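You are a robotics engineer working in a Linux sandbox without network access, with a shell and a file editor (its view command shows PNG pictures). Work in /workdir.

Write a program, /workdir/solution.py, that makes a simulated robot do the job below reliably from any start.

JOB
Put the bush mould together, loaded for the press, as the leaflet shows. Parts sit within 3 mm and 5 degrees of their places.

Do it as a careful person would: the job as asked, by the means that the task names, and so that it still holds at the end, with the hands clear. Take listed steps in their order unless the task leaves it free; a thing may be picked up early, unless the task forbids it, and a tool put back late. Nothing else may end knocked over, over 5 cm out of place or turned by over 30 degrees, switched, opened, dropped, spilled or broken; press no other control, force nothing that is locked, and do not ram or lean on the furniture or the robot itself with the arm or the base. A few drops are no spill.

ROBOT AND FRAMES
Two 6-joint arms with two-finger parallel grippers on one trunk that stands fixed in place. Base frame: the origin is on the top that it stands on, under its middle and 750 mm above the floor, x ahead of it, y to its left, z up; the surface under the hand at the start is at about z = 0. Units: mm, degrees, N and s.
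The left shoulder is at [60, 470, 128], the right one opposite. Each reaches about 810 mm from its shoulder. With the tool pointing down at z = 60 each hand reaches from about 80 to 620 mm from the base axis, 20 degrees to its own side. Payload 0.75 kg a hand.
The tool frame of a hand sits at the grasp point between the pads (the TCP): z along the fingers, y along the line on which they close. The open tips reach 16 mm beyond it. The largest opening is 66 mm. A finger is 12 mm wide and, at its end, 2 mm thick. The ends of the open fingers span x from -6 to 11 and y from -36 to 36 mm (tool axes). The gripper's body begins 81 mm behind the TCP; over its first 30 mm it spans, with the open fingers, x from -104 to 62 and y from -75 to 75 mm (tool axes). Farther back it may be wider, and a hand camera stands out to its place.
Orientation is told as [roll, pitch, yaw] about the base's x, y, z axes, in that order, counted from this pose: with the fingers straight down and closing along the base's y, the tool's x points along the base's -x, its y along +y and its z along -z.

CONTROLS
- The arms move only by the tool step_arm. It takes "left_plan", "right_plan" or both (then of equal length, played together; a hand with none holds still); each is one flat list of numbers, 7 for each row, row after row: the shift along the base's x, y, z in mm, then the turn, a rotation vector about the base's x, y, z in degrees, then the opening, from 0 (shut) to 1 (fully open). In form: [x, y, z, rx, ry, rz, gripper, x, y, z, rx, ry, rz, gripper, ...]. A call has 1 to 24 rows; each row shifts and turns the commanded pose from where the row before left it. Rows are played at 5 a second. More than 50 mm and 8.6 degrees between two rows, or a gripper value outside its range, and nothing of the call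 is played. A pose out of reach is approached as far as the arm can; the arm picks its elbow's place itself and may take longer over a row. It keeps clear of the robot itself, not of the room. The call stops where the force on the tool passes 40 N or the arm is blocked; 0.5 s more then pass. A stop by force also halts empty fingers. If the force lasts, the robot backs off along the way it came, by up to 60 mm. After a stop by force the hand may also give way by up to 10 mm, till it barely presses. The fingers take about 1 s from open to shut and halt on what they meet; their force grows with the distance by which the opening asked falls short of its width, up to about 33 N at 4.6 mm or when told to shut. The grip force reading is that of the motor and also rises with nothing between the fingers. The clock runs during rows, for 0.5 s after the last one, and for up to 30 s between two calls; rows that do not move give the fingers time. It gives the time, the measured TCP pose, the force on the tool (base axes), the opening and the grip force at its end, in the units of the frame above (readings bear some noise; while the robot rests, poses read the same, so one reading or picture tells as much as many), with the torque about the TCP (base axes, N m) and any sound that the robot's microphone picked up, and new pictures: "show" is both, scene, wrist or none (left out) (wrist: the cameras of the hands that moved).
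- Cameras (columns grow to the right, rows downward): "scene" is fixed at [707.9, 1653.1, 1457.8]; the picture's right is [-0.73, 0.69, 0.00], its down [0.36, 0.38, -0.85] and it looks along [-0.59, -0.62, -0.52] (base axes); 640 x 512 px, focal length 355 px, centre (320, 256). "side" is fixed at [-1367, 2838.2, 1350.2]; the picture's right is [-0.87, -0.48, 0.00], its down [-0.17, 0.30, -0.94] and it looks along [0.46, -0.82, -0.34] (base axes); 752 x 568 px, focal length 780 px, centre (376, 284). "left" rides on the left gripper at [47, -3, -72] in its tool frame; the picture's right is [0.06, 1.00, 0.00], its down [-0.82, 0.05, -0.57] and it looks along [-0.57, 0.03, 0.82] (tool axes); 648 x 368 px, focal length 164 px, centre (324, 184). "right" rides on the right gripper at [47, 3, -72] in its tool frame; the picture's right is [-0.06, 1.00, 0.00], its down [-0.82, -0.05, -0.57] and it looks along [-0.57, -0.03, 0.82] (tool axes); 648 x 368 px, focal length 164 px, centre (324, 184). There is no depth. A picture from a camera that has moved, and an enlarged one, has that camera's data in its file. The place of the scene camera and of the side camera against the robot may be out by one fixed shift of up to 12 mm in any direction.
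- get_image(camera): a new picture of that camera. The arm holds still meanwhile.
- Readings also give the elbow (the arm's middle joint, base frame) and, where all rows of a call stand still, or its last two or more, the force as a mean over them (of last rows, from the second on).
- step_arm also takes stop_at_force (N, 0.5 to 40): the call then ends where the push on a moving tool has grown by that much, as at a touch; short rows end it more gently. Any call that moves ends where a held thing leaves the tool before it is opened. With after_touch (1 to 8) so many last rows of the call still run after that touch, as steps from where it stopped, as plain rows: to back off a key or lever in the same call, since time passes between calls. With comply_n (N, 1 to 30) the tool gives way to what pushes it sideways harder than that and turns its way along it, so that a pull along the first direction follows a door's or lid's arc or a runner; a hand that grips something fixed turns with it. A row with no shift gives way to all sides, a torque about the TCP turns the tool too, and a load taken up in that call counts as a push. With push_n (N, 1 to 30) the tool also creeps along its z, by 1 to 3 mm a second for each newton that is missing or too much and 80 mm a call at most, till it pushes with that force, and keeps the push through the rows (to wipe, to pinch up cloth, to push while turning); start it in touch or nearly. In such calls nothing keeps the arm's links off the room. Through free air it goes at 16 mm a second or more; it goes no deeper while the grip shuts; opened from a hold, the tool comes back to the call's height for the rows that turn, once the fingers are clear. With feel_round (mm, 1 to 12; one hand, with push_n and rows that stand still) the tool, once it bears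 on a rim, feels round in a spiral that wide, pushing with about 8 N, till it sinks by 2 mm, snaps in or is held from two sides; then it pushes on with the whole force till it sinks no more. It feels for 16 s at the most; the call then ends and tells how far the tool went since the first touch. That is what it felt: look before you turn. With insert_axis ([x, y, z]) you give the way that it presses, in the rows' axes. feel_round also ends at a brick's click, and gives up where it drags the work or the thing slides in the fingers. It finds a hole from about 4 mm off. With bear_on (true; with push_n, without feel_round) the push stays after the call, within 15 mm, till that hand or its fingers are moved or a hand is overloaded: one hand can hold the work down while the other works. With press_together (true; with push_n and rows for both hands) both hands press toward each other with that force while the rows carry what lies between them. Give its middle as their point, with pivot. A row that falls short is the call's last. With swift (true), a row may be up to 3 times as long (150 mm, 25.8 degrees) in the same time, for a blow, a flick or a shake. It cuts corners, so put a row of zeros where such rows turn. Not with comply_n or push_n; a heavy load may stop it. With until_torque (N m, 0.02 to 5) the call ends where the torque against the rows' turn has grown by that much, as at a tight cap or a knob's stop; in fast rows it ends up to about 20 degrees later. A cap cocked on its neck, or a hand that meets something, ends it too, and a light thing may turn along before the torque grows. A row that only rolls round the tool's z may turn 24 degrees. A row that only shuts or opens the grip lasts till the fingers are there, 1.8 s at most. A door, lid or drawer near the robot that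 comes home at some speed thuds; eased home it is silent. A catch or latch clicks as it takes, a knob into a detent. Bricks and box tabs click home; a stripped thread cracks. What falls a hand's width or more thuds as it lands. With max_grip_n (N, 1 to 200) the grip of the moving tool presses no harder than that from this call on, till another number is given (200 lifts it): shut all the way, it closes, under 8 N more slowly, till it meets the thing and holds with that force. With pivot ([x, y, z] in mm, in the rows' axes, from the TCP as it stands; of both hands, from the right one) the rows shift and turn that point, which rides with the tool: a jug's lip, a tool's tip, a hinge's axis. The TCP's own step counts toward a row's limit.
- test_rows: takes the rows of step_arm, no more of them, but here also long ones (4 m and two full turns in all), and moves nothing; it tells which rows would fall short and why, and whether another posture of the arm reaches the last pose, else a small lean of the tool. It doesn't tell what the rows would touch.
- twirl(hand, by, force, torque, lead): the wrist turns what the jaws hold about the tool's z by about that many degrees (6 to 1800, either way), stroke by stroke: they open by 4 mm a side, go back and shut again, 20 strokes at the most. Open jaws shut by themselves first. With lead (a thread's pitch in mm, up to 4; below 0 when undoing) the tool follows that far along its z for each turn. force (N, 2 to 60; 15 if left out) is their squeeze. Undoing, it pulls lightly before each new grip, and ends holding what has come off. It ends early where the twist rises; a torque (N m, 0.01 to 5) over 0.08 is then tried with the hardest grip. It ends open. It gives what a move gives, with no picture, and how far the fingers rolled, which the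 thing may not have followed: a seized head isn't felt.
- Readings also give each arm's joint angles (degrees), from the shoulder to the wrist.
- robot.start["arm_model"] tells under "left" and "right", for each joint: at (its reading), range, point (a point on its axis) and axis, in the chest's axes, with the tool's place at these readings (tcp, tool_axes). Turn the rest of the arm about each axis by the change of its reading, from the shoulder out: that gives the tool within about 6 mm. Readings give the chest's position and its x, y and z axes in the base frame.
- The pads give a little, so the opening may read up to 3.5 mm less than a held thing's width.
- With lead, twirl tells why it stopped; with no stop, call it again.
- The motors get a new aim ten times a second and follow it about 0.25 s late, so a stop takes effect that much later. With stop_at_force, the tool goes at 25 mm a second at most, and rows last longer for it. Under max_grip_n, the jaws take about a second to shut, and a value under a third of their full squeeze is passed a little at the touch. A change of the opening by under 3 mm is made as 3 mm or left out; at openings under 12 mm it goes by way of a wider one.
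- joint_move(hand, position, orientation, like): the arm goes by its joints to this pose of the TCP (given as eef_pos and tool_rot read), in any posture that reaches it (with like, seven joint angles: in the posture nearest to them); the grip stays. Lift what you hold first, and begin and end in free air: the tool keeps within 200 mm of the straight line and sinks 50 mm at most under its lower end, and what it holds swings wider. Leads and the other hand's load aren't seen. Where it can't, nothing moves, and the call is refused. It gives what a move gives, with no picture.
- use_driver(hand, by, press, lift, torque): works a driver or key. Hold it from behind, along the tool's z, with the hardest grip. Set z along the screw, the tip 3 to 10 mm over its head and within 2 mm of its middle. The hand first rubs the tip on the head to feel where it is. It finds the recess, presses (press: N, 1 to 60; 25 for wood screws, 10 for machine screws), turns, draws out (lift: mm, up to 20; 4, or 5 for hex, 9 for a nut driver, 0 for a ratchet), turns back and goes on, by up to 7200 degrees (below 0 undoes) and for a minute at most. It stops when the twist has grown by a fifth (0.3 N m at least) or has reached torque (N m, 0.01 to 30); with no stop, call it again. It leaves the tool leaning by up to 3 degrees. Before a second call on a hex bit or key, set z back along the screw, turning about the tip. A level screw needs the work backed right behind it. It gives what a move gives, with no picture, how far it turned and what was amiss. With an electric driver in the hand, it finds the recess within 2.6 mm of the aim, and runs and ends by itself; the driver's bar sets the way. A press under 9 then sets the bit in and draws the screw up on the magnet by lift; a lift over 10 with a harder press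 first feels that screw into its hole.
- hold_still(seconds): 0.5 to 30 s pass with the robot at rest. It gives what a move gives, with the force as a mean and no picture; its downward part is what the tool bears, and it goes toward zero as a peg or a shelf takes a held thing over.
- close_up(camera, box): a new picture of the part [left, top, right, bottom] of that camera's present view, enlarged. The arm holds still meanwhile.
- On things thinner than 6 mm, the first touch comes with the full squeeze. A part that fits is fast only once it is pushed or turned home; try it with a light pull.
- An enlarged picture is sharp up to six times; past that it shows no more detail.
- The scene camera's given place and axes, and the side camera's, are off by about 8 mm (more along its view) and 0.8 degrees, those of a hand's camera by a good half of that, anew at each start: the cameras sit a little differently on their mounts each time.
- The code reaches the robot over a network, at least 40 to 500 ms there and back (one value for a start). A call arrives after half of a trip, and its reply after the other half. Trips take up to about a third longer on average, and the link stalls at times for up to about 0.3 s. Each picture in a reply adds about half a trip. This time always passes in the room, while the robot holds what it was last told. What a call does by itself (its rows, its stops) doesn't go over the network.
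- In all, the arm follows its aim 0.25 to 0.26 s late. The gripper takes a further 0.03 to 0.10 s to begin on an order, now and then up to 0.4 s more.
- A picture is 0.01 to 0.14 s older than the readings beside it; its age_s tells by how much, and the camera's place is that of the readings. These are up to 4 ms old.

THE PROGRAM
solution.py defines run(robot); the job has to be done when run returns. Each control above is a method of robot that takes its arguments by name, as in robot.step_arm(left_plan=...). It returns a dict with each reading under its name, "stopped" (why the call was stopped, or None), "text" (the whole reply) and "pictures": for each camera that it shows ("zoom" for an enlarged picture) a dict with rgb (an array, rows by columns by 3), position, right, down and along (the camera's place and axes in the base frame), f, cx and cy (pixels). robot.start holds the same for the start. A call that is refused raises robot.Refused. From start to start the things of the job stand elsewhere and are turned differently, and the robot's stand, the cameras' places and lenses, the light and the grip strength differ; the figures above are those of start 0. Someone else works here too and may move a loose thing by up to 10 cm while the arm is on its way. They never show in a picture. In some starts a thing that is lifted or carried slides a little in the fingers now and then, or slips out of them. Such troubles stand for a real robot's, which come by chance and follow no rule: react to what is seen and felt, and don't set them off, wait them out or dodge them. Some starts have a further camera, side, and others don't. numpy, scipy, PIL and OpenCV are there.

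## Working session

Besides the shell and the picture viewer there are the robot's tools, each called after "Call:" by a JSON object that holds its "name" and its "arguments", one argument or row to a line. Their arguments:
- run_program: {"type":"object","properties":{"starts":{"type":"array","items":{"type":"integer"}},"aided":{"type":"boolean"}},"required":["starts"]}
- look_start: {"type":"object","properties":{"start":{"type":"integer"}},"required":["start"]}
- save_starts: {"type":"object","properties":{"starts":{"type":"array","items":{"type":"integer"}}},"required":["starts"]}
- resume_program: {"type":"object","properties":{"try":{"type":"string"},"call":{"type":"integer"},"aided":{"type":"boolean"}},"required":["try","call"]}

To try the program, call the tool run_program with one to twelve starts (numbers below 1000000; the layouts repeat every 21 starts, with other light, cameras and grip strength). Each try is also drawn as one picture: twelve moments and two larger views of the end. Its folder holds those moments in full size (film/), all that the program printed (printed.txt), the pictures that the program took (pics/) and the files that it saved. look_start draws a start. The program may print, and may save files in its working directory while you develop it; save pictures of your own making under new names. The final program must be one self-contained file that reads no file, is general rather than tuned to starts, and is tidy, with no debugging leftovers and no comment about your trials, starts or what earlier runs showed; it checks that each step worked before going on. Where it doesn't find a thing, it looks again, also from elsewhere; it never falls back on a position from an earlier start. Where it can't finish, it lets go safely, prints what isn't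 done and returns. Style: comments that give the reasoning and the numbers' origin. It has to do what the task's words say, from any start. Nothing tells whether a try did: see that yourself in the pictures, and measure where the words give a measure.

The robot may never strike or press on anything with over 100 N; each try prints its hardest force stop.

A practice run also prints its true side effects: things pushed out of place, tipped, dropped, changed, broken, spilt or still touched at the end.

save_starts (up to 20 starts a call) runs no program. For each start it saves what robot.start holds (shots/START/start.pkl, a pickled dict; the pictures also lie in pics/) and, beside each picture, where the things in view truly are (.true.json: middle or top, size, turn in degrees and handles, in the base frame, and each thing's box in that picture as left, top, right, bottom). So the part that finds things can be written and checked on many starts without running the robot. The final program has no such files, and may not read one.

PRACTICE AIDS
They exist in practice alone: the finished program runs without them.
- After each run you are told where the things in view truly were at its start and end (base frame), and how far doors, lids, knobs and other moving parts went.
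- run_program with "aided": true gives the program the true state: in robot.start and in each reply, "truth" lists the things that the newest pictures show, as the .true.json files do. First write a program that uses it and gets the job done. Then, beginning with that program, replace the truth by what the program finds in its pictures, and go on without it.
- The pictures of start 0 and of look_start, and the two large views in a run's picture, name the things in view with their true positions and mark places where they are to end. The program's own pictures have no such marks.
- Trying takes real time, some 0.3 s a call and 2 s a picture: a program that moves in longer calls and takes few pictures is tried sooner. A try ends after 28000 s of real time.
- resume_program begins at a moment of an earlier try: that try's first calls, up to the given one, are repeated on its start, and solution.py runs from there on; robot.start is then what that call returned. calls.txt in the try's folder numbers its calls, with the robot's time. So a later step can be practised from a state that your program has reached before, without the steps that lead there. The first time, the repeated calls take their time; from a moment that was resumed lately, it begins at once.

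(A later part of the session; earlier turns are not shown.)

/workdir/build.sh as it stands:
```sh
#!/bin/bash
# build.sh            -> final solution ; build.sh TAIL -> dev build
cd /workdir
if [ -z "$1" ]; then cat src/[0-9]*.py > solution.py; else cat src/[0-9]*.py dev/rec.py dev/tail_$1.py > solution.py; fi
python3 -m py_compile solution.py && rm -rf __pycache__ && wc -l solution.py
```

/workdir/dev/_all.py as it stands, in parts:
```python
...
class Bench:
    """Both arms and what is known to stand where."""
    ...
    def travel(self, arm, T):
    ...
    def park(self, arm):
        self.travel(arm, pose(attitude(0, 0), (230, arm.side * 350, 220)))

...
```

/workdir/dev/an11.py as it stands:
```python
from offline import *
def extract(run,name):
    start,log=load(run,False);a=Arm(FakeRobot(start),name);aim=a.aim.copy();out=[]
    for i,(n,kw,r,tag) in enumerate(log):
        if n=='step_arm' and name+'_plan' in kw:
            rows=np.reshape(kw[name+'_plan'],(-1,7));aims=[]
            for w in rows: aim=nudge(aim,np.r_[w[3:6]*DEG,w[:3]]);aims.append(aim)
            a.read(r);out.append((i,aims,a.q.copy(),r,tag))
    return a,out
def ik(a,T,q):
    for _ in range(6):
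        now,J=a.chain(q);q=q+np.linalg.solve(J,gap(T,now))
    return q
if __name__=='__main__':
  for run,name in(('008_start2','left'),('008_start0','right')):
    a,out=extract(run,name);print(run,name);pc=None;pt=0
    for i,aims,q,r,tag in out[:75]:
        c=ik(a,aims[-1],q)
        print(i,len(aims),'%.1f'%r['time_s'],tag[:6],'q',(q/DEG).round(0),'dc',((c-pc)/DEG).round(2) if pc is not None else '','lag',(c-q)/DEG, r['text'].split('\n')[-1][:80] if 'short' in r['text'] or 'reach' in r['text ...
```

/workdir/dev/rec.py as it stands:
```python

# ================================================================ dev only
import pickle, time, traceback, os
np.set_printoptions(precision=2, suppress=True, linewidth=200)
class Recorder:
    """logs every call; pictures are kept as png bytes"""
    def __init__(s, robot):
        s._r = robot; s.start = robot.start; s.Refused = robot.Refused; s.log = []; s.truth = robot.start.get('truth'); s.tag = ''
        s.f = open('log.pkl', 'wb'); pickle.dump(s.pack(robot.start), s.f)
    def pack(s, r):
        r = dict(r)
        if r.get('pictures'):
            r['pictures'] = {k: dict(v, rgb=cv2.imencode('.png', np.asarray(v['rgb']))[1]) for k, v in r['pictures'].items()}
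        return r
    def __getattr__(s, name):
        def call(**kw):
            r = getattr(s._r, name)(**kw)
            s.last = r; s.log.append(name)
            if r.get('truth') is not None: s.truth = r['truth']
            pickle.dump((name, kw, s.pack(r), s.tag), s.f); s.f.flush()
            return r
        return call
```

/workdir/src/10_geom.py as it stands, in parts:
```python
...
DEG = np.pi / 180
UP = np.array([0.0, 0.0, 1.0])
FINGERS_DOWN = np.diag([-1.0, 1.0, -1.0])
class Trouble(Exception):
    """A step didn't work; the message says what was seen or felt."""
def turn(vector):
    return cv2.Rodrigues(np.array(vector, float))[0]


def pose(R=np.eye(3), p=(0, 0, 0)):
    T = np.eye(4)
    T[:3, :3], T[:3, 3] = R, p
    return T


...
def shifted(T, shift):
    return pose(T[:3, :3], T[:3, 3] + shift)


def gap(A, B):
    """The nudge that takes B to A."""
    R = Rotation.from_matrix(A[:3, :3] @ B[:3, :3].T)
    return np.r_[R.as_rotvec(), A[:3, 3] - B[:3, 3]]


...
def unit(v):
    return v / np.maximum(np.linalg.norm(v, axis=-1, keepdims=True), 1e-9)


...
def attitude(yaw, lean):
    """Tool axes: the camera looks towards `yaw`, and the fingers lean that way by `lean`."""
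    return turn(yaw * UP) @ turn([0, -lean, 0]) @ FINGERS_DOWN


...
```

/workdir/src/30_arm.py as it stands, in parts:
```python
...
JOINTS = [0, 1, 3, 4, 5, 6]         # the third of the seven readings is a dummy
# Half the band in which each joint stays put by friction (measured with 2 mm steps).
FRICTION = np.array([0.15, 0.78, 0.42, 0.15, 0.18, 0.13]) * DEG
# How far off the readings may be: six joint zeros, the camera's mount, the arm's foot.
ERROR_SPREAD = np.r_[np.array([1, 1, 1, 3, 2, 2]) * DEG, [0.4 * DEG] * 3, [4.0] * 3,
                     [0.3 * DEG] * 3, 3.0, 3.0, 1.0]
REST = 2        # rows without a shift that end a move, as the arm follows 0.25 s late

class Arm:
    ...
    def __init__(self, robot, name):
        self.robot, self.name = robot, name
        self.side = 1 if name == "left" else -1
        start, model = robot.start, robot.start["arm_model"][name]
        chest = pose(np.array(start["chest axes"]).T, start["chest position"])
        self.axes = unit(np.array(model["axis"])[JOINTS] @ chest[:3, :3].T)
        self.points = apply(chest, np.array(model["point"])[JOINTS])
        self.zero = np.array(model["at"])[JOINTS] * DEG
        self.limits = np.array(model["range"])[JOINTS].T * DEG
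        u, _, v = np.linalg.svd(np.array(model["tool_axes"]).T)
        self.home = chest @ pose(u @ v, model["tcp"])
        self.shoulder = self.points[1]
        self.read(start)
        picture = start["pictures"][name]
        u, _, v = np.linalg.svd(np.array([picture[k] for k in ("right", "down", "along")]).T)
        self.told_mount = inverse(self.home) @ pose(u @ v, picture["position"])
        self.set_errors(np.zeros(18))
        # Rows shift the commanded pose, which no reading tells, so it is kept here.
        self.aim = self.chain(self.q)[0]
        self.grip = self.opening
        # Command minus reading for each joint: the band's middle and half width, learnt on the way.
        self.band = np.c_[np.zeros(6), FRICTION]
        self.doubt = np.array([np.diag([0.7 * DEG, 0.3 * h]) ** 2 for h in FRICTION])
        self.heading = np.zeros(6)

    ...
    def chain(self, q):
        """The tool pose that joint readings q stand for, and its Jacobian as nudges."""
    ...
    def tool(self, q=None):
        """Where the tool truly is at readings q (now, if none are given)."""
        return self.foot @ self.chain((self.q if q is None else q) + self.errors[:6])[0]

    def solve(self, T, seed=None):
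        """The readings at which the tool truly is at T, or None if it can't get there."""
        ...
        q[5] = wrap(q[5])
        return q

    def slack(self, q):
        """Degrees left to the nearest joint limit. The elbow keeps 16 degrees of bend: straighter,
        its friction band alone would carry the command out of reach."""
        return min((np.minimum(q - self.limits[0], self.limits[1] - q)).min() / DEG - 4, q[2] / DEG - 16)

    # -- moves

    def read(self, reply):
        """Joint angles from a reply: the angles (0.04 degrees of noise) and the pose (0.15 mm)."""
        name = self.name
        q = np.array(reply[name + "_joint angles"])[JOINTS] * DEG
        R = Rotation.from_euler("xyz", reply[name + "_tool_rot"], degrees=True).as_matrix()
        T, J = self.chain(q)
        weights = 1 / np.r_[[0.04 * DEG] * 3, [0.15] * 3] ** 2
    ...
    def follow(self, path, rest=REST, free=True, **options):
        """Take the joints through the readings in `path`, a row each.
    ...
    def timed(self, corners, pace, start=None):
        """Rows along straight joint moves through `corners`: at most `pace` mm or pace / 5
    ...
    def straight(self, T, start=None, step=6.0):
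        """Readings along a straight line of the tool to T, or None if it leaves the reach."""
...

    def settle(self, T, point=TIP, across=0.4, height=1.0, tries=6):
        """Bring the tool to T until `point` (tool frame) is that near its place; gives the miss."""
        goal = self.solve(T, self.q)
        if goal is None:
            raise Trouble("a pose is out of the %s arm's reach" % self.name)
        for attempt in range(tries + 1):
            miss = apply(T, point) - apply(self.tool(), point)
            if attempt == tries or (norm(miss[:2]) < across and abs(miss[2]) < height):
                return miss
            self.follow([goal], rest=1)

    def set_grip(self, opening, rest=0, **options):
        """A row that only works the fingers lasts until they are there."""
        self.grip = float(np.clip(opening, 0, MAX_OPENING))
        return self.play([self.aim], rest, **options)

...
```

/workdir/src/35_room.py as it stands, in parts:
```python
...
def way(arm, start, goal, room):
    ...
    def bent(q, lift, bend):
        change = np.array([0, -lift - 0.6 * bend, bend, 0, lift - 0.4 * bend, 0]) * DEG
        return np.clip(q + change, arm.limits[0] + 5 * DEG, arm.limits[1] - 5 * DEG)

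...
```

```bash
cd /workdir && cat > dev/an12.py <<'E'
from an11 import *
for run,name,last in(('008_start2','left',149),('008_start2','right',142),('008_start0','right',178),('008_start0','left',300)):
    a,out=extract(run,name);out=[o for o in out if o[0]<=last]
    def lags(x):
        L=[];D=[];pc=None;d=np.zeros(6)
        for i,aims,q,r,tag in out:
            c=ik(a,pose(aims[-1][:3,:3]@turn(x[:3]*DEG),aims[-1][:3,3]+x[3:6]),q)
            if pc is not None: d=np.where(abs(c-pc)>0.3*DEG,np.sign(c-pc),d)
            pc=c;L.append((c-q)/DEG);D.append(d)
        return np.array(L),np.array(D)
    _,D=lags(np.zeros(6));good=np.array([o[2][4]>40*DEG and o[2][2]<140*DEG for o in out]);good[0]=False
    def res(x):
        L,_=lags(x);return np.r_[(L-D*x[6:12]-x[12:18])[good].ravel(),x[12:18]*[3,1,1,3,1,3]]
    r=least_squares(res,np.zeros(18),loss='soft_l1',f_scale=.2);print(run,name,r.x.reshape(3,6));L,_=lags(r.x)
    pq=None
    for o,l,d,g in zip(out,L,D,good):
        if g and name=='left': print(o[0],len(o[1]),(o[2]/DEG).round(0),'dq',((o[2]-pq)/DEG).round(0),'lag',l)
        pq=o[2]
    print('rms',np.sqrt(np.mean(r.fun[:-6].reshape(-1,6)**2,0)))
E
python3 dev/an12.py
```

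```text
008_start2 left [[ 0.99 -0.66  0.21 -1.65  0.6   7.43]
 [ 0.08  0.57  0.31  0.16  0.1   0.11]
 [ 0.12 -0.83 -0.37  0.03 -0.05 -0.  ]]
2 15 [64. 20. 66. -1. 94. 65.] dq [ 30.  50. -53.  -1.   4.  30.] lag [ 0.24 -0.29 -0.82 -0.2   0.18  0.05]
6 7 [63. 29. 60. -0. 89. 67.] dq [-1.  8. -6.  0. -5.  3.] lag [ 0.1  -0.52 -0.51  0.01 -0.35  0.16]
8 16 [65. 27. 69.  1. 72. -3.] dq [  1.  -1.   8.   1. -17. -71.] lag [ 0.23 -2.08 -0.02  0.16 -0.19 -0.07]
10 17 [ 69.  31.  55.  -1.  93. -79.] dq [  4.   4. -14.  -2.  20. -76.] lag [ 0.24 -0.52 -0.55 -0.05  0.17 -0.12]
12 15 [ 53.  18.  85.  25.  57. -59.] dq [-16. -13.  30.  25. -35.  20.] lag [ 0.19 -1.99 -0.03  0.15 -0.15  0.17]
14 24 [ 85.   6.  94. -32.  57.  63.] dq [ 32. -12.  10. -57.  -0. 122.] lag [ 0.28 -1.61 -0.08 -0.55 -0.11  0.19]
15 1 [ 85.   6.  94. -32.  57.  63.] dq [-0. -0.  0.  0.  0. -0.] lag [ 0.28 -1.59 -0.09 -0.55 -0.12  0.19]
17 16 [65.  3. 93.  0. 63. -3.] dq [-20.  -3.  -1.  33.   5. -66.] lag [ 0.03 -1.57 -0.59  0.24  0.02 -0.35]
20 15 [ 36. -30. 118.  -1.  88.  34.] dq [-29. -33.  25.  -1.  25.  37.] lag [ 0.12 -0.95  0.21 -0.07  0.04  0.4 ]
41 13 [ 86. -16. 113.  -2.  81.  84.] dq [50. 14. -5. -1. -7. 50.] lag [ 0.21 -0.31 -0.68  0.28 -0.46  0.08]
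44 10 [ 59.  -7. 104.  -0.  81.  57.] dq [-27.   9.  -9.   2.  -0. -27.] lag [-0.13 -0.15 -0.77  0.35 -0.03 -0.44]
47 10 [42. 10. 83. -0. 85. 39.] dq [-17.  18. -21.  -0.   4. -17.] lag [-0.06 -0.26 -0.83  0.05  0.27 -0.2 ]
50 9 [ 49.   2.  98. -21.  63.  52.] dq [  7.  -8.  15. -20. -22.  13.] lag [ 0.2  -1.41 -0.28 -0.08 -0.03 -0.  ]
53 12 [ 37. -29. 118.   0.  89.  34.] dq [-12. -32.  20.  21.  26. -18.] lag [ 0.15 -0.64 -0.14  0.13  0.35  0.28]
143 13 [ 59.   6. 103.   0.  71.  -2.] dq [ 22.  35. -15.  -0. -18. -36.] lag [ 0.34 -0.2  -0.85 -0.01 -0.13 -0.02]
145 22 [ 42.  -2. 117.  27.  63. -90.] dq [-18.  -8.  14.  26.  -8. -89.] lag [ 0.22 -0.36 -0.08  0.28  0.08  0.07]
147 24 [ 70. -10. 119. -15.  65.  47.] dq [ 29.  -7.   3. -42.   2. 137.] lag [ 0.18 -1.22  0.04 -0.09 -0.3  -0.01]
148 12 [ 79.  -6. 120. -29.  59.  90.] dq [  9.   4.   1. -14.  -6.  43.] lag [ 0.13 -0.14 -0.21 -0.08 -0.04 -0.2 ]
rms [0.09 0.41 0.13 0.17 0.18 0.18]
008_start2 right [[-0.86 -0.59 -0.02 -0.69  0.85  5.97]
 [ 0.14  0.34  0.36  0.14  0.17  0.09]
 [ 0.01 -0.49 -0.32  0.03 -0.16 -0.  ]]
rms [0.11 0.39 0.15 0.1  0.15 0.19]
008_start0 right [[-0.19 -0.69 -0.09 -0.97 -2.45  9.57]
 [ 0.18  0.45  0.39  0.31  0.15  0.22]
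 [ 0.02 -0.52 -0.41  0.   -0.01  0.  ]]
rms [0.24 0.69 0.5  0.45 0.8  0.35]
008_start0 left [[ 0.94 -0.67  0.13 -1.47  0.83  8.68]
 [ 0.12  0.43  0.3   0.14  0.13  0.12]
 [ 0.14 -0.69 -0.38  0.03  0.02 -0.  ]]
2 15 [64. 21. 65. -0. 95. 64.] dq [ 30.  50. -53.  -1.   4.  29.] lag [ 0.24 -0.39 -0.59 -0.24  0.29  0.3 ]
6 7 [65. 27. 62.  1. 91. 67.] dq [ 0.  7. -3.  1. -4.  3.] lag [-0.02 -0.28 -0.7   0.32 -0.08  0.18]
8 16 [66. 27. 68.  3. 76. -3.] dq [  2.  -0.   5.   2. -15. -70.] lag [ 0.18 -1.57  0.03  0.09 -0.27 -0.23]
10 17 [ 70.  31.  56.   1.  95. -78.] dq [  4.   4. -12.  -2.  20. -74.] lag [ 0.27 -0.65 -0.56 -0.04  0.1  -0.32]
12 15 [ 55.  18.  84.  26.  61. -58.] dq [-16. -13.  28.  25. -34.  20.] lag [-0.06 -1.87  0.04  0.18 -0.4   0.07]
14 24 [ 86.   6.  94. -31.  60.  62.] dq [ 31. -12.  10. -57.  -1. 120.] lag [ 0.35 -1.6  -0.17 -0.28  0.09  0.46]
16 16 [66.  3. 92.  2. 66. -3.] dq [-20.  -3.  -2.  33.   6. -65.] lag [ 0.02 -1.55 -0.77  0.23  0.03 -0.12]
19 15 [ 35. -30. 118.   1.  92.  35.] dq [-31. -33.  25.  -1.  26.  38.] lag [-0.05 -1.01  0.57  0.08 -0.35  0.07]
40 13 [ 83. -16. 113.   0.  84.  84.] dq [47. 14. -5. -0. -7. 49.] lag [ 0.58 -0.27 -0.43  0.1  -0.44  0.17]
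43 10 [ 57.  -7. 104.   2.  84.  57.] dq [-26.   9.  -9.   2.  -0. -27.] lag [ 0.03 -0.5  -0.54  0.03  0.08 -0.27]
46 10 [40. 10. 83.  1. 88. 40.] dq [-17.  17. -22.  -1.   4. -17.] lag [ 0.03 -0.45 -0.54  0.11  0.14 -0.2 ]
49 9 [ 47.   2.  98. -18.  66.  52.] dq [  7.  -8.  15. -20. -22.  12.] lag [ 0.3  -1.54 -0.26 -0.34  0.06  0.28]
52 12 [ 34. -29. 117.   2.  92.  35.] dq [-13. -31.  19.  20.  26. -17.] lag [ 0.31 -1.19  0.34  0.24  0.16  0.09]
158 17 [46. 43. 44.  2. 95. -1.] dq [ 12.  72. -74.   0.   3. -36.] lag [ 0.32 -0.43 -0.82  0.06  0.2   0.14]
160 20 [ 37.  28.  73.  26.  75. -76.] dq [ -9. -15.  29.  25. -20. -75.] lag [-0.05 -0.41 -0.29  0.09  0.16 -0.1 ]
162 24 [ 54.  20.  77. -19.  76.  60.] dq [ 17.  -8.   5. -45.   0. 136.] lag [ 0.38 -2.05  0.11 -0.55 -0.06  0.43]
163 8 [ 56.  23.  79. -24.  70.  76.] dq [ 2.  3.  1. -5. -5. 15.] lag [ 0.17 -0.17 -0.51 -0.2  -0.08 -0.06]
173 18 [ 35. -30. 118.  -8.  91.  44.] dq [-10. -29.  -3. -13.  80.  49.] lag [-0.07 -0.52 -0.87 -0.03  0.34 -0.23]
189 13 [ 29.   2. 107.   1.  73.  -1.] dq [ -6.  31. -11.   8. -18. -45.] lag [ 0.17 -0.4  -0.35  0.38 -0.34 -0.17]
191 22 [ 10.  -7. 121.  29.  67. -92.] dq [-19.  -9.  13.  28.  -6. -91.] lag [ 0.03 -0.3   0.22  0.22 -0.49  0.04]
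193 24 [ 41. -15. 124. -14.  68.  48.] dq [ 31.  -8.   4. -42.   1. 140.] lag [ 0.2  -1.12 -0.12 -0.15  0.16  0.1 ]
194 12 [ 51. -11. 126. -27.  63.  92.] dq [ 10.   4.   1. -14.  -5.  44.] lag [ 0.16 -0.19 -0.62  0.04  0.06 -0.42]
202 15 [ 37. -28. 119.  -5.  90.  42.] dq [ 11.  32. -42. -13.  59.  50.] lag [ 0.29 -0.16 -0.75  0.05  0.38  0.14]
203 12 [ 49.   4. 105.   1.  73.  -0.] dq [ 12.  32. -14.   6. -17. -43.] lag [ 0.4  -0.22 -1.13  0.13  0.07 -0.37]
205 22 [ 30.  -5. 118.  28.  67. -92.] dq [-19.  -8.  13.  27.  -6. -91.] lag [ 0.32 -0.09 -0.46  0.15  0.16  0.56]
207 24 [ 60. -12. 121. -13.  68.  48.] dq [ 30.  -8.   3. -42.   2. 140.] lag [ 0.43 -0.98 -0.33 -0.18  0.16  0.18]
208 12 [ 70.  -8. 122. -27.  63.  92.] dq [ 10.   4.   1. -14.  -5.  44.] lag [ 0.13 -0.13 -0.51  0.08 -0.03 -0.49]
216 16 [ 37. -28. 119.  -5.  90.  42.] dq [-10.  27. -41. -11.  63.  48.] lag [ 0.12 -0.25 -0.73  0.07  0.45  0.01]
217 12 [ 35.   8. 100.   1.  73.  -0.] dq [ -2.  36. -19.   6. -17. -42.] lag [-0.14 -0.13 -0.76  0.37  0.01 -0.49]
219 22 [ 16.  -0. 113.  28.  68. -91.] dq [-19.  -9.  13.  27.  -5. -90.] lag [ 0.3  -0.39  0.13  0.14 -0.13  0.29]
221 24 [ 46.  -8. 117. -13.  69.  48.] dq [ 30.  -8.   4. -42.   1. 138.] lag [ 0.2  -1.22  0.04 -0.25 -0.02  0.1 ]
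222 12 [ 56.  -5. 118. -27.  64.  90.] dq [  9.   4.   1. -13.  -5.  42.] lag [ 0.25 -0.13 -0.03 -0.13 -0.27  0.06]
232 16 [ 37. -28. 119.  -7.  89.  44.] dq [  5.  22. -39. -16.  66.  54.] lag [ 0.49 -0.16 -1.02 -0.13  0.8   0.46]
rms [0.14 0.42 0.27 0.15 0.22 0.26]
```

```bash
cd /workdir && python3 - <<'E'
p='src/30_arm.py'; s=open(p).read()
a=s.index('    def slack(self, q):'); b=s.index('    # -- moves')
s=s[:a]+'''    def slack(self, q):
        """Degrees left to the nearest of the limits that this program keeps to."""
        return np.minimum(q - self.limits[0], self.limits[1] - q).min() / DEG

'''+s[b:]
s=s.replace('''        self.limits = np.array(model["range"])[JOINTS].T * DEG
''','''        low, high = np.array(model["range"])[JOINTS].T
        self.limits = np.array([np.maximum(low + 4, EASY[0]), np.minimum(high - 4, EASY[1])]) * DEG
''')
s=s.replace('''REST = 2 ''','''# Joint ranges clear of the postures in which a small step of the tool is a large one of the
# joints: the arm stretched or folded, the wrist straight or over the shoulder.
EASY = np.array([(-60, -58, 16, -100, 20, -180), (150, 180, 152, 100, 180, 180)])
REST = 1 ''')
a=s.index('    def settle(self'); b=s.index('    def set_grip')
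s=s[:a]+'''    def approach(self, T, onward):
        """Bring the tool to T to a few tenths of a millimetre, ready to go on by `onward`.

        Every joint arrives from one side, the one that it will keep, with a halt on the way:
        what it trails by at the halt is what it will trail by at T and beyond.
        """
        goal = self.solve(T, self.q)
        beyond = None if goal is None else self.solve(shifted(T, 6 * unit(onward)), goal)
        if beyond is None:
            raise Trouble("a pose is out of the %s arm's reach" % self.name)
        ahead = beyond - goal
        side = np.where(np.abs(ahead) > 0.03 * DEG, np.sign(ahead), np.where(goal > self.q, 1, -1))
        run_up = side * np.maximum(np.abs(ahead), 0.25 * DEG)
        self.follow(np.vstack([self.timed([goal - 2.2 * run_up], 14), goal - np.outer((1.7, 1.3, 1.1, 1), run_up)]))
        self.follow(goal - np.outer((0.55, 0.25, 0.08, 0), run_up))
        return gap(T, self.tool())

    def reset_aim(self):
        """Rows shift a commanded pose that no reading tells. After a joint move it is known."""
        self.aim = self.chain(self.q + self.band[:, 0])[0]
        angles = Rotation.from_matrix(self.aim[:3, :3] @ FINGERS_DOWN).as_euler("xyz", degrees=True)
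        self.read(self.robot.joint_move(hand=self.name, position=self.aim[:3, 3].tolist(), orientation=angles.tolist(),
                                        like=np.insert(self.q / DEG, 2, 0).tolist()))

'''+s[b:]
s=s.replace('''        # Rows shift the commanded pose, which no reading tells, so it is kept here.
        self.aim = self.chain(self.q)[0]
''','''        self.aim = None
''')
s=s.replace("self.band = np.c_[np.zeros(6), FRICTION]","self.band = np.c_[SAG, FRICTION]")
s=s.replace("# How far off the readings may be","SAG = np.array([0, -0.7, -0.37, 0, 0, 0]) * DEG\n# How far off the readings may be")
s=s.replace("[0.15, 0.78, 0.42, 0.15, 0.18, 0.13]","[0.14, 0.65, 0.38, 0.15, 0.15, 0.13]")
open(p,'w').write(s)
p='src/35_room.py'; s=open(p).read()
s=s.replace("arm.limits[0] + 5 * DEG, arm.limits[1] - 5 * DEG","*arm.limits")
open(p,'w').write(s)
E
cat > dev/tail_move.py <<'E'
def run(robot):
    robot = Recorder(robot); t0 = time.time()
    b = Bench(robot); rng = np.random.default_rng(1); U = np.r_[[DEG]*3, 1, 1, 1]
    for a in b.arms:
        a.reset_aim(); print(robot.last['text'][-300:]); print('after sync', gap(a.aim, a.tool()) / U)
        b.park(a)
    for a in b.arms:
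        n = 0
        while n < 12:
            p = np.array([rng.uniform(80, 400), a.side * rng.uniform(-60, 300), 130]); out = np.arctan2(*(p - a.shoulder)[1::-1])
            T = pose(attitude(out + rng.uniform(-1.3, 1.3), rng.choice([0, 15, 25]) * DEG), p)
            if a.solve(shifted(T, 30 * UP)) is None or a.solve(T) is None: continue
            n += 1
            b.travel(a, shifted(T, 30 * UP)); m0 = gap(shifted(T, 30 * UP), a.tool()) / U
            m1 = a.approach(T, -UP) / U
            G = shifted(T, -16 * UP)
            a.follow(a.timed(a.straight(G), 3)); m2 = gap(G, a.tool()) / U
            a.follow(a.timed(a.straight(T), 3)); m3 = gap(T, a.tool()) / U
            print(a.name, (a.q / DEG).round(0), m0[3:], m1, m2[3:], m3[3:])
        b.park(a)
    print('t', time.time() - t0, len(robot.log))
E
./build.sh move
```

```text
993 solution.py
```

Call:
{"name": "run_program", "arguments": {
  "starts": [0,2],
  "aided": true
}}

```text
start 0: the program ran to its end; ended at 359 s after 134 calls; force stops 0; side effects: none; picture: runs/009_start0/film.png
truly, at the start (base frame, mm): mould base middle [268.0, -50.0, 12.0], turned -80.0 degrees; guide pin middle [410.0, 88.0, 50.0], turned -94.0 degrees; guide pin middle [396.0, -119.0, 50.0], turned -94.0 degrees; core pin middle [470.0, -133.0, 20.0], turned -92.0 degrees; inner tube middle [340.0, 299.0, 12.0], turned -71.0 degrees; outer shell middle [485.0, 271.0, 12.0], turned -179.0 degrees; inner tube middle [297.0, 267.0, 12.0], turned -11.0 degrees; outer shell middle [276.0, 205.0, 12.0], turned 104.0 degrees; core pin middle [139.0, -224.0, 20.0], turned 111.0 degrees; inner tube middle [245.0, 309.0, 12.0], turned 106.0 degrees; outer shell middle [151.0, 333.0, 12.0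], turned 77.0 degrees; cavity plate middle [136.0, -80.0, 12.0], turned -77.0 degrees; pot plate middle [337.0, -285.0, 10.0], turned -90.0 degrees; rubber charge middle [354.0, 251.0, 6.0], turned 177.0 degrees; rubber charge middle [366.0, 162.0, 6.0], turned -98.0 degrees; plunger plate middle [439.0, -367.0, 11.0], turned 101.0 degrees
truly, at the end (base frame, mm): mould base middle [268.0, -50.0, 12.0], turned -80.0 degrees; guide pin middle [410.0, 88.0, 50.0], turned -94.0 degrees; guide pin middle [396.0, -119.0, 50.0], turned -94.0 degrees; core pin middle [470.0, -133.0, 20.0], turned -92.0 degrees; inner tube middle [340.0, 299.0, 12.0], turned -71.0 degrees; outer shell middle [485.0, 271.0, 12.0], turned -179.0 degrees; inner tube middle [297.0, 267.0, 12.0], turned -11.0 degrees; outer shell middle [276.0, 205.0, 12.0], turned 104.0 degrees; core pin middle [139.0, -224.0, 20.0], turned 111.0 degrees; inner tube middle [245.0, 309.0, 12.0], turned 106.0 degrees; outer shell middle [151.0, 333.0, 12.0], turned 77.0 degrees; cavity plate middle [136.0, -80.0, 12.0], turned -77.0 degrees; pot plate middle [337.0, -285.0, 10.0], turned -90.0 degrees; rubber charge middle [354.0, 251.0, 6.0], turned 177.0 degrees; rubber charge middle [366.0, 162.0, 6.0], turned -98.0 degrees; plunger plate middle [439.0, -367.0, 11.0], turned 101.0 degrees
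68 -1.96] [ 0.14  0.01  0.17  0.82  0.54 -0.57] [-0.65 -0.44 -1.27] [-0.78  1.58 -0.06]
left [ 86.   3. 109. -27.  68.  95.] [ 0.63 -0.39  0.62] [ 0.36  0.36 -0.01 -0.3   0.8  -0.9 ] [-0.42 -0.7   0.03] [-0.38  0.37 -0.46]
left [ 45.   3. 109.  21.  51. -52.] [0.67 0.77 0.46] [-0.13  0.01  0.04  0.48  0.85  0.62] [ 0.59 -1.33  0.46] [-1.22  0.15  0.21]
left [ 69. -29. 136.  -0.  73.   3.] [ 1.15  0.5  -1.58] [-0.03 -0.24 -0.12  0.29 -0.42  0.17] [-0.52 -0.25 -0.71] [ 1.26 -2.41  0.89]
left [ 49.  -1. 111.  -0.  71.  17.] [-0.09 -0.46  1.28] [-0.04 -0.11 -0.24 -0.76 -0.41  0.41] [1.15 1.18 1.15] [-0.8   1.13  2.45]
left [59. 35. 61. -2. 59.  6.] [ 1.1  -0.73  3.2 ] [-0.01 -0.07  0.18 -0.05  0.58 -1.69] [-0.34 -1.25  2.09] [-0.62 -0.62  5.45]
left [ 91. -12. 123. -15.  62.  67.] [-2.08 -0.33 -3.76] [ 0.22 -0.06  0.14  0.7  -0.96 -0.33] [ 0.16  0.09 -0.52] [-0.27  2.2  -2.89]
right [ 59.  21.  82.  13.  69. -59.] [2.07 0.62 6.52] [ 0.08  0.13  0.01 -0.3   0.32  1.01] [-0.83 -0.13 -1.83] [-0.74 -0.52  4.5 ]
right [ 63.  -9. 121. -14.  62.  66.] [ 0.07 -0.47 -4.33] [ 0.05  0.   -0.04 -0.54 -0.06 -0.12] [-0.23 -0.88 -0.77] [ 0.14 -0.46 -0.82]
right [ 36.   2. 111.  24.  54. -65.] [ 0.34 -2.   -0.7 ] [ 0.17 -0.04 -0.26 -0.17 -0.1  -0.66] [0.52 1.37 0.07] [-0.02 -0.03  2.07]
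right [59. 40. 49.  0. 91. 62.] [-0.6   0.48  2.44] [ 0.13  0.18 -0.02 -0.12  0.12  0.62] [ 0.85 -0.02 -2.62] [ 0.04 -0.54  1.54]
right [ 37.   4. 103.   0.  72. -56.] [-0.61  0.23 -3.76] [-0.12 -0.21  0.24 -0.35 -0.87 -0.07] [0.29 0.31 1.11] [-0.85  0.72 -1.8 ]
right [ 76.  29.  69.   7.  69. -26.] [-2.05 -0.85  0.65] [0.19 0.03 0.2  0.35 0.03 0.36] [1.3  0.23 2.04] [-0.16 -0.55  1.56]
right [ 48.  -8. 120. -11.  56.  43.] [ 0.16  0.04 -3.86] [ 0.13 -0.09  0.03  0.11  1.32  0.27] [ 1.43 -0.81 -0.32] [1.63 1.42 1.75]
right [ 47.  -2. 112.  -0.  71. -69.] [-1.17 -0.41 -1.6 ] [ 0.25 -0.21 -0.    0.38 -0.5   1.49] [-0.71 -0.14 -1.74] [-0.45 -0.17  1.54]
right [ 67.  -2. 115.  27.  61. -84.] [-3.25  0.46 -1.35] [ 0.43 -0.16 -0.19  0.71  0.86 -0.08] [-0.42 -0.69 -0.38] [0.63 1.71 2.04]
right [ 66.  34.  61.   8.  72. -29.] [ 0.63 -0.92  1.8 ] [0.27 0.13 0.03 0.11 0.39 3.37] [-0.54 -0.44 -6.11] [1.3  1.41 6.59]
right [ 37.   9.  98.   0.  73. -58.] [ 4.5   0.17 -0.53] [-0.   -0.26 -0.16 -0.16  0.3  -0.7 ] [ 0.54 -0.28 -0.9 ] [-1.21 -2.51 -0.1 ]
right [ 77. -20. 130. -13.  60.  57.] [-1.75 -0.27 -1.81] [ 0.1  -0.1  -0.08  0.09 -0.19  0.48] [0.7  0.43 1.62] [-0.11 -0.03 -0.89]
t 219.1620695590973 134

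start 2: the program ran to its end; ended at 347 s after 134 calls; force stops 0; side effects: none; picture: runs/009_start2/film.png
truly, at the start (base frame, mm): mould base middle [297.0, -41.0, 12.0], turned -95.0 degrees; guide pin middle [440.0, 102.0, 50.0], turned -91.0 degrees; guide pin middle [436.0, -106.0, 50.0], turned -91.0 degrees; core pin middle [243.0, 169.0, 20.0], turned 121.0 degrees; inner tube middle [165.0, 200.0, 12.0], turned 11.0 degrees; outer shell middle [150.0, -29.0, 12.0], turned 110.0 degrees; core pin middle [218.0, -17.0, 20.0], turned 61.0 degrees; inner tube middle [172.0, 315.0, 12.0], turned 89.0 degrees; outer shell middle [59.0, 184.0, 12.0], turned -143.0 degrees; core pin middle [424.0, -160.0, 20.0], turned 92.0 degrees; inner tube middle [207.0, 81.0, 12.0], turned 15.0 degrees; outer shell middle [439.0, 193.0, 12.0], turned 89.0 degrees; cavity plate middle [171.0, -194.0, 12.0], turned -79.0 degrees; pot plate middle [327.0, -310.0, 10.0], turned -113.0 degrees; rubber charge middle [506.0, 193.0, 6.0], turned -140.0 degrees; rubber charge middle [303.0, 176.0, 6.0], turned -97.0 degrees
truly, at the end (base frame, mm): mould base middle [297.0, -41.0, 12.0], turned -95.0 degrees; guide pin middle [440.0, 102.0, 50.0], turned -91.0 degrees; guide pin middle [436.0, -106.0, 50.0], turned -91.0 degrees; core pin middle [243.0, 169.0, 20.0], turned 121.0 degrees; inner tube middle [165.0, 200.0, 12.0], turned 11.0 degrees; outer shell middle [150.0, -29.0, 12.0], turned 110.0 degrees; core pin middle [218.0, -17.0, 20.0], turned 61.0 degrees; inner tube middle [172.0, 315.0, 12.0], turned 89.0 degrees; outer shell middle [59.0, 184.0, 12.0], turned -143.0 degrees; core pin middle [424.0, -160.0, 20.0], turned 92.0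 degrees; inner tube middle [207.0, 81.0, 12.0], turned 15.0 degrees; outer shell middle [439.0, 193.0, 12.0], turned 89.0 degrees; cavity plate middle [171.0, -194.0, 12.0], turned -79.0 degrees; pot plate middle [327.0, -310.0, 10.0], turned -113.0 degrees; rubber charge middle [506.0, 193.0, 6.0], turned -140.0 degrees; rubber charge middle [303.0, 176.0, 6.0], turned -97.0 degrees
  0.04  0.06 -0.27  0.18 -0.51] [ 0.83  0.68 -0.04] [ 1.15 -0.54  2.83]
left [ 86.   3. 109. -27.  68.  95.] [ 0.13  0.14 -0.66] [-0.23 -0.03  0.17 -0.93 -0.59 -0.89] [ 0.47 -0.06  0.8 ] [ 1.08  0.57 -0.45]
left [ 45.   3. 109.  21.  50. -52.] [-1.98 -0.43  0.08] [-0.33  0.09 -0.08  0.01  0.07 -0.17] [ 0.74 -0.24  0.16] [-0.18 -0.28  1.59]
left [ 69. -29. 136.  -0.  73.   3.] [-1.16  0.12 -1.49] [-0.17  0.03  0.04  0.06  0.43 -0.14] [0.57 0.11 0.26] [ 0.56 -1.33  0.57]
left [ 49.  -1. 111.   0.  70.  17.] [ 0.94  1.76 -0.31] [-0.13 -0.05 -0.23 -0.69 -0.71 -0.67] [ 0.39 -0.09 -0.11] [0.64 0.22 4.15]
left [59. 35. 61. -2. 59.  5.] [-0.93  1.54  1.35] [ 0.1  -0.   -0.14  0.5   1.29  1.25] [-0.24 -0.93 -1.64] [ 0.29 -1.82  5.05]
left [ 91. -12. 124. -15.  61.  68.] [-0.23 -0.32 -5.8 ] [-0.28 -0.11 -0.1  -0.22  0.16  0.73] [ 0.54  0.19 -0.48] [ 0.32 -0.43  1.04]
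right [ 59.  21.  82.  13.  69. -60.] [0.04 0.52 7.46] [-0.02  0.09  0.   -0.19  0.02 -0.06] [0.59 0.24 0.9 ] [-0.77 -1.44  4.6 ]
right [ 63.  -9. 121. -14.  62.  66.] [-0.13 -0.22 -4.48] [-0.01 -0.08  0.04 -0.18  0.34 -0.52] [-0.29 -0.68 -0.57] [ 1.17 -0.34  0.57]
right [ 36.   1. 112.  24.  54. -64.] [-0.64  1.72  1.53] [-0.11 -0.23 -0.18  0.25 -0.76 -0.18] [-1.67  0.95 -0.65] [0.93 0.24 1.51]
right [59. 40. 48.  0. 92. 62.] [ 0.31 -0.97  0.4 ] [ 0.49 -0.46  0.21  0.42 -0.11  2.65] [-0.3   0.19  0.71] [ 1.26 -1.3  -2.87]
right [ 37.   4. 104.  -0.  72. -56.] [ 1.73  1.42 -4.47] [ 0.01 -0.27 -0.23  0.78  0.15  0.51] [0.11 0.1  0.34] [ 0.7  -0.36  0.98]
right [ 76.  29.  70.   6.  68. -26.] [ 0.36 -0.08  1.91] [-0.03 -0.18 -0.05 -0.15  0.42 -0.66] [-0.56 -0.12  0.23] [-0.4   0.26  5.82]
right [ 48.  -8. 120. -11.  57.  44.] [ 2.51 -0.58 -4.43] [-0.17 -0.08  0.18 -0.64  0.91  0.42] [ 0.09  0.06 -0.96] [-0.73 -0.4   1.07]
right [ 47.  -3. 112.  -0.  70. -69.] [ 0.43 -0.58  0.42] [ 0.23 -0.11  0.01 -0.9   0.71  0.55] [ 0.42 -0.83 -0.87] [-0.01 -0.19  0.39]
right [ 67.  -1. 114.  27.  62. -84.] [-1.35 -1.01 -0.26] [-0.14 -0.01 -0.21 -0.14  0.87  0.43] [ 0.14 -0.21 -0.71] [-0.01 -0.14  1.04]
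right [ 66.  34.  60.   8.  73. -29.] [0.14 0.64 3.01] [0.12 0.   0.03 0.04 0.18 0.62] [ 0.51 -0.2  -0.96] [ 1.49 -1.09  1.92]
right [ 36.   9.  98.  -0.  74. -57.] [ 1.88  1.83 -1.99] [-0.21  0.08 -0.04  0.79 -0.88  1.27] [-0.12  0.26 -1.31] [-0.5   0.13  0.51]
right [ 77. -19. 130. -13.  60.  57.] [-0.19  0.28 -3.22] [ 0.01 -0.09  0.16  0.17 -0.4   0.07] [ 0.51  0.48 -0.1 ] [ 0.38 -0.08 -0.43]
t 214.46219944953918 134
```

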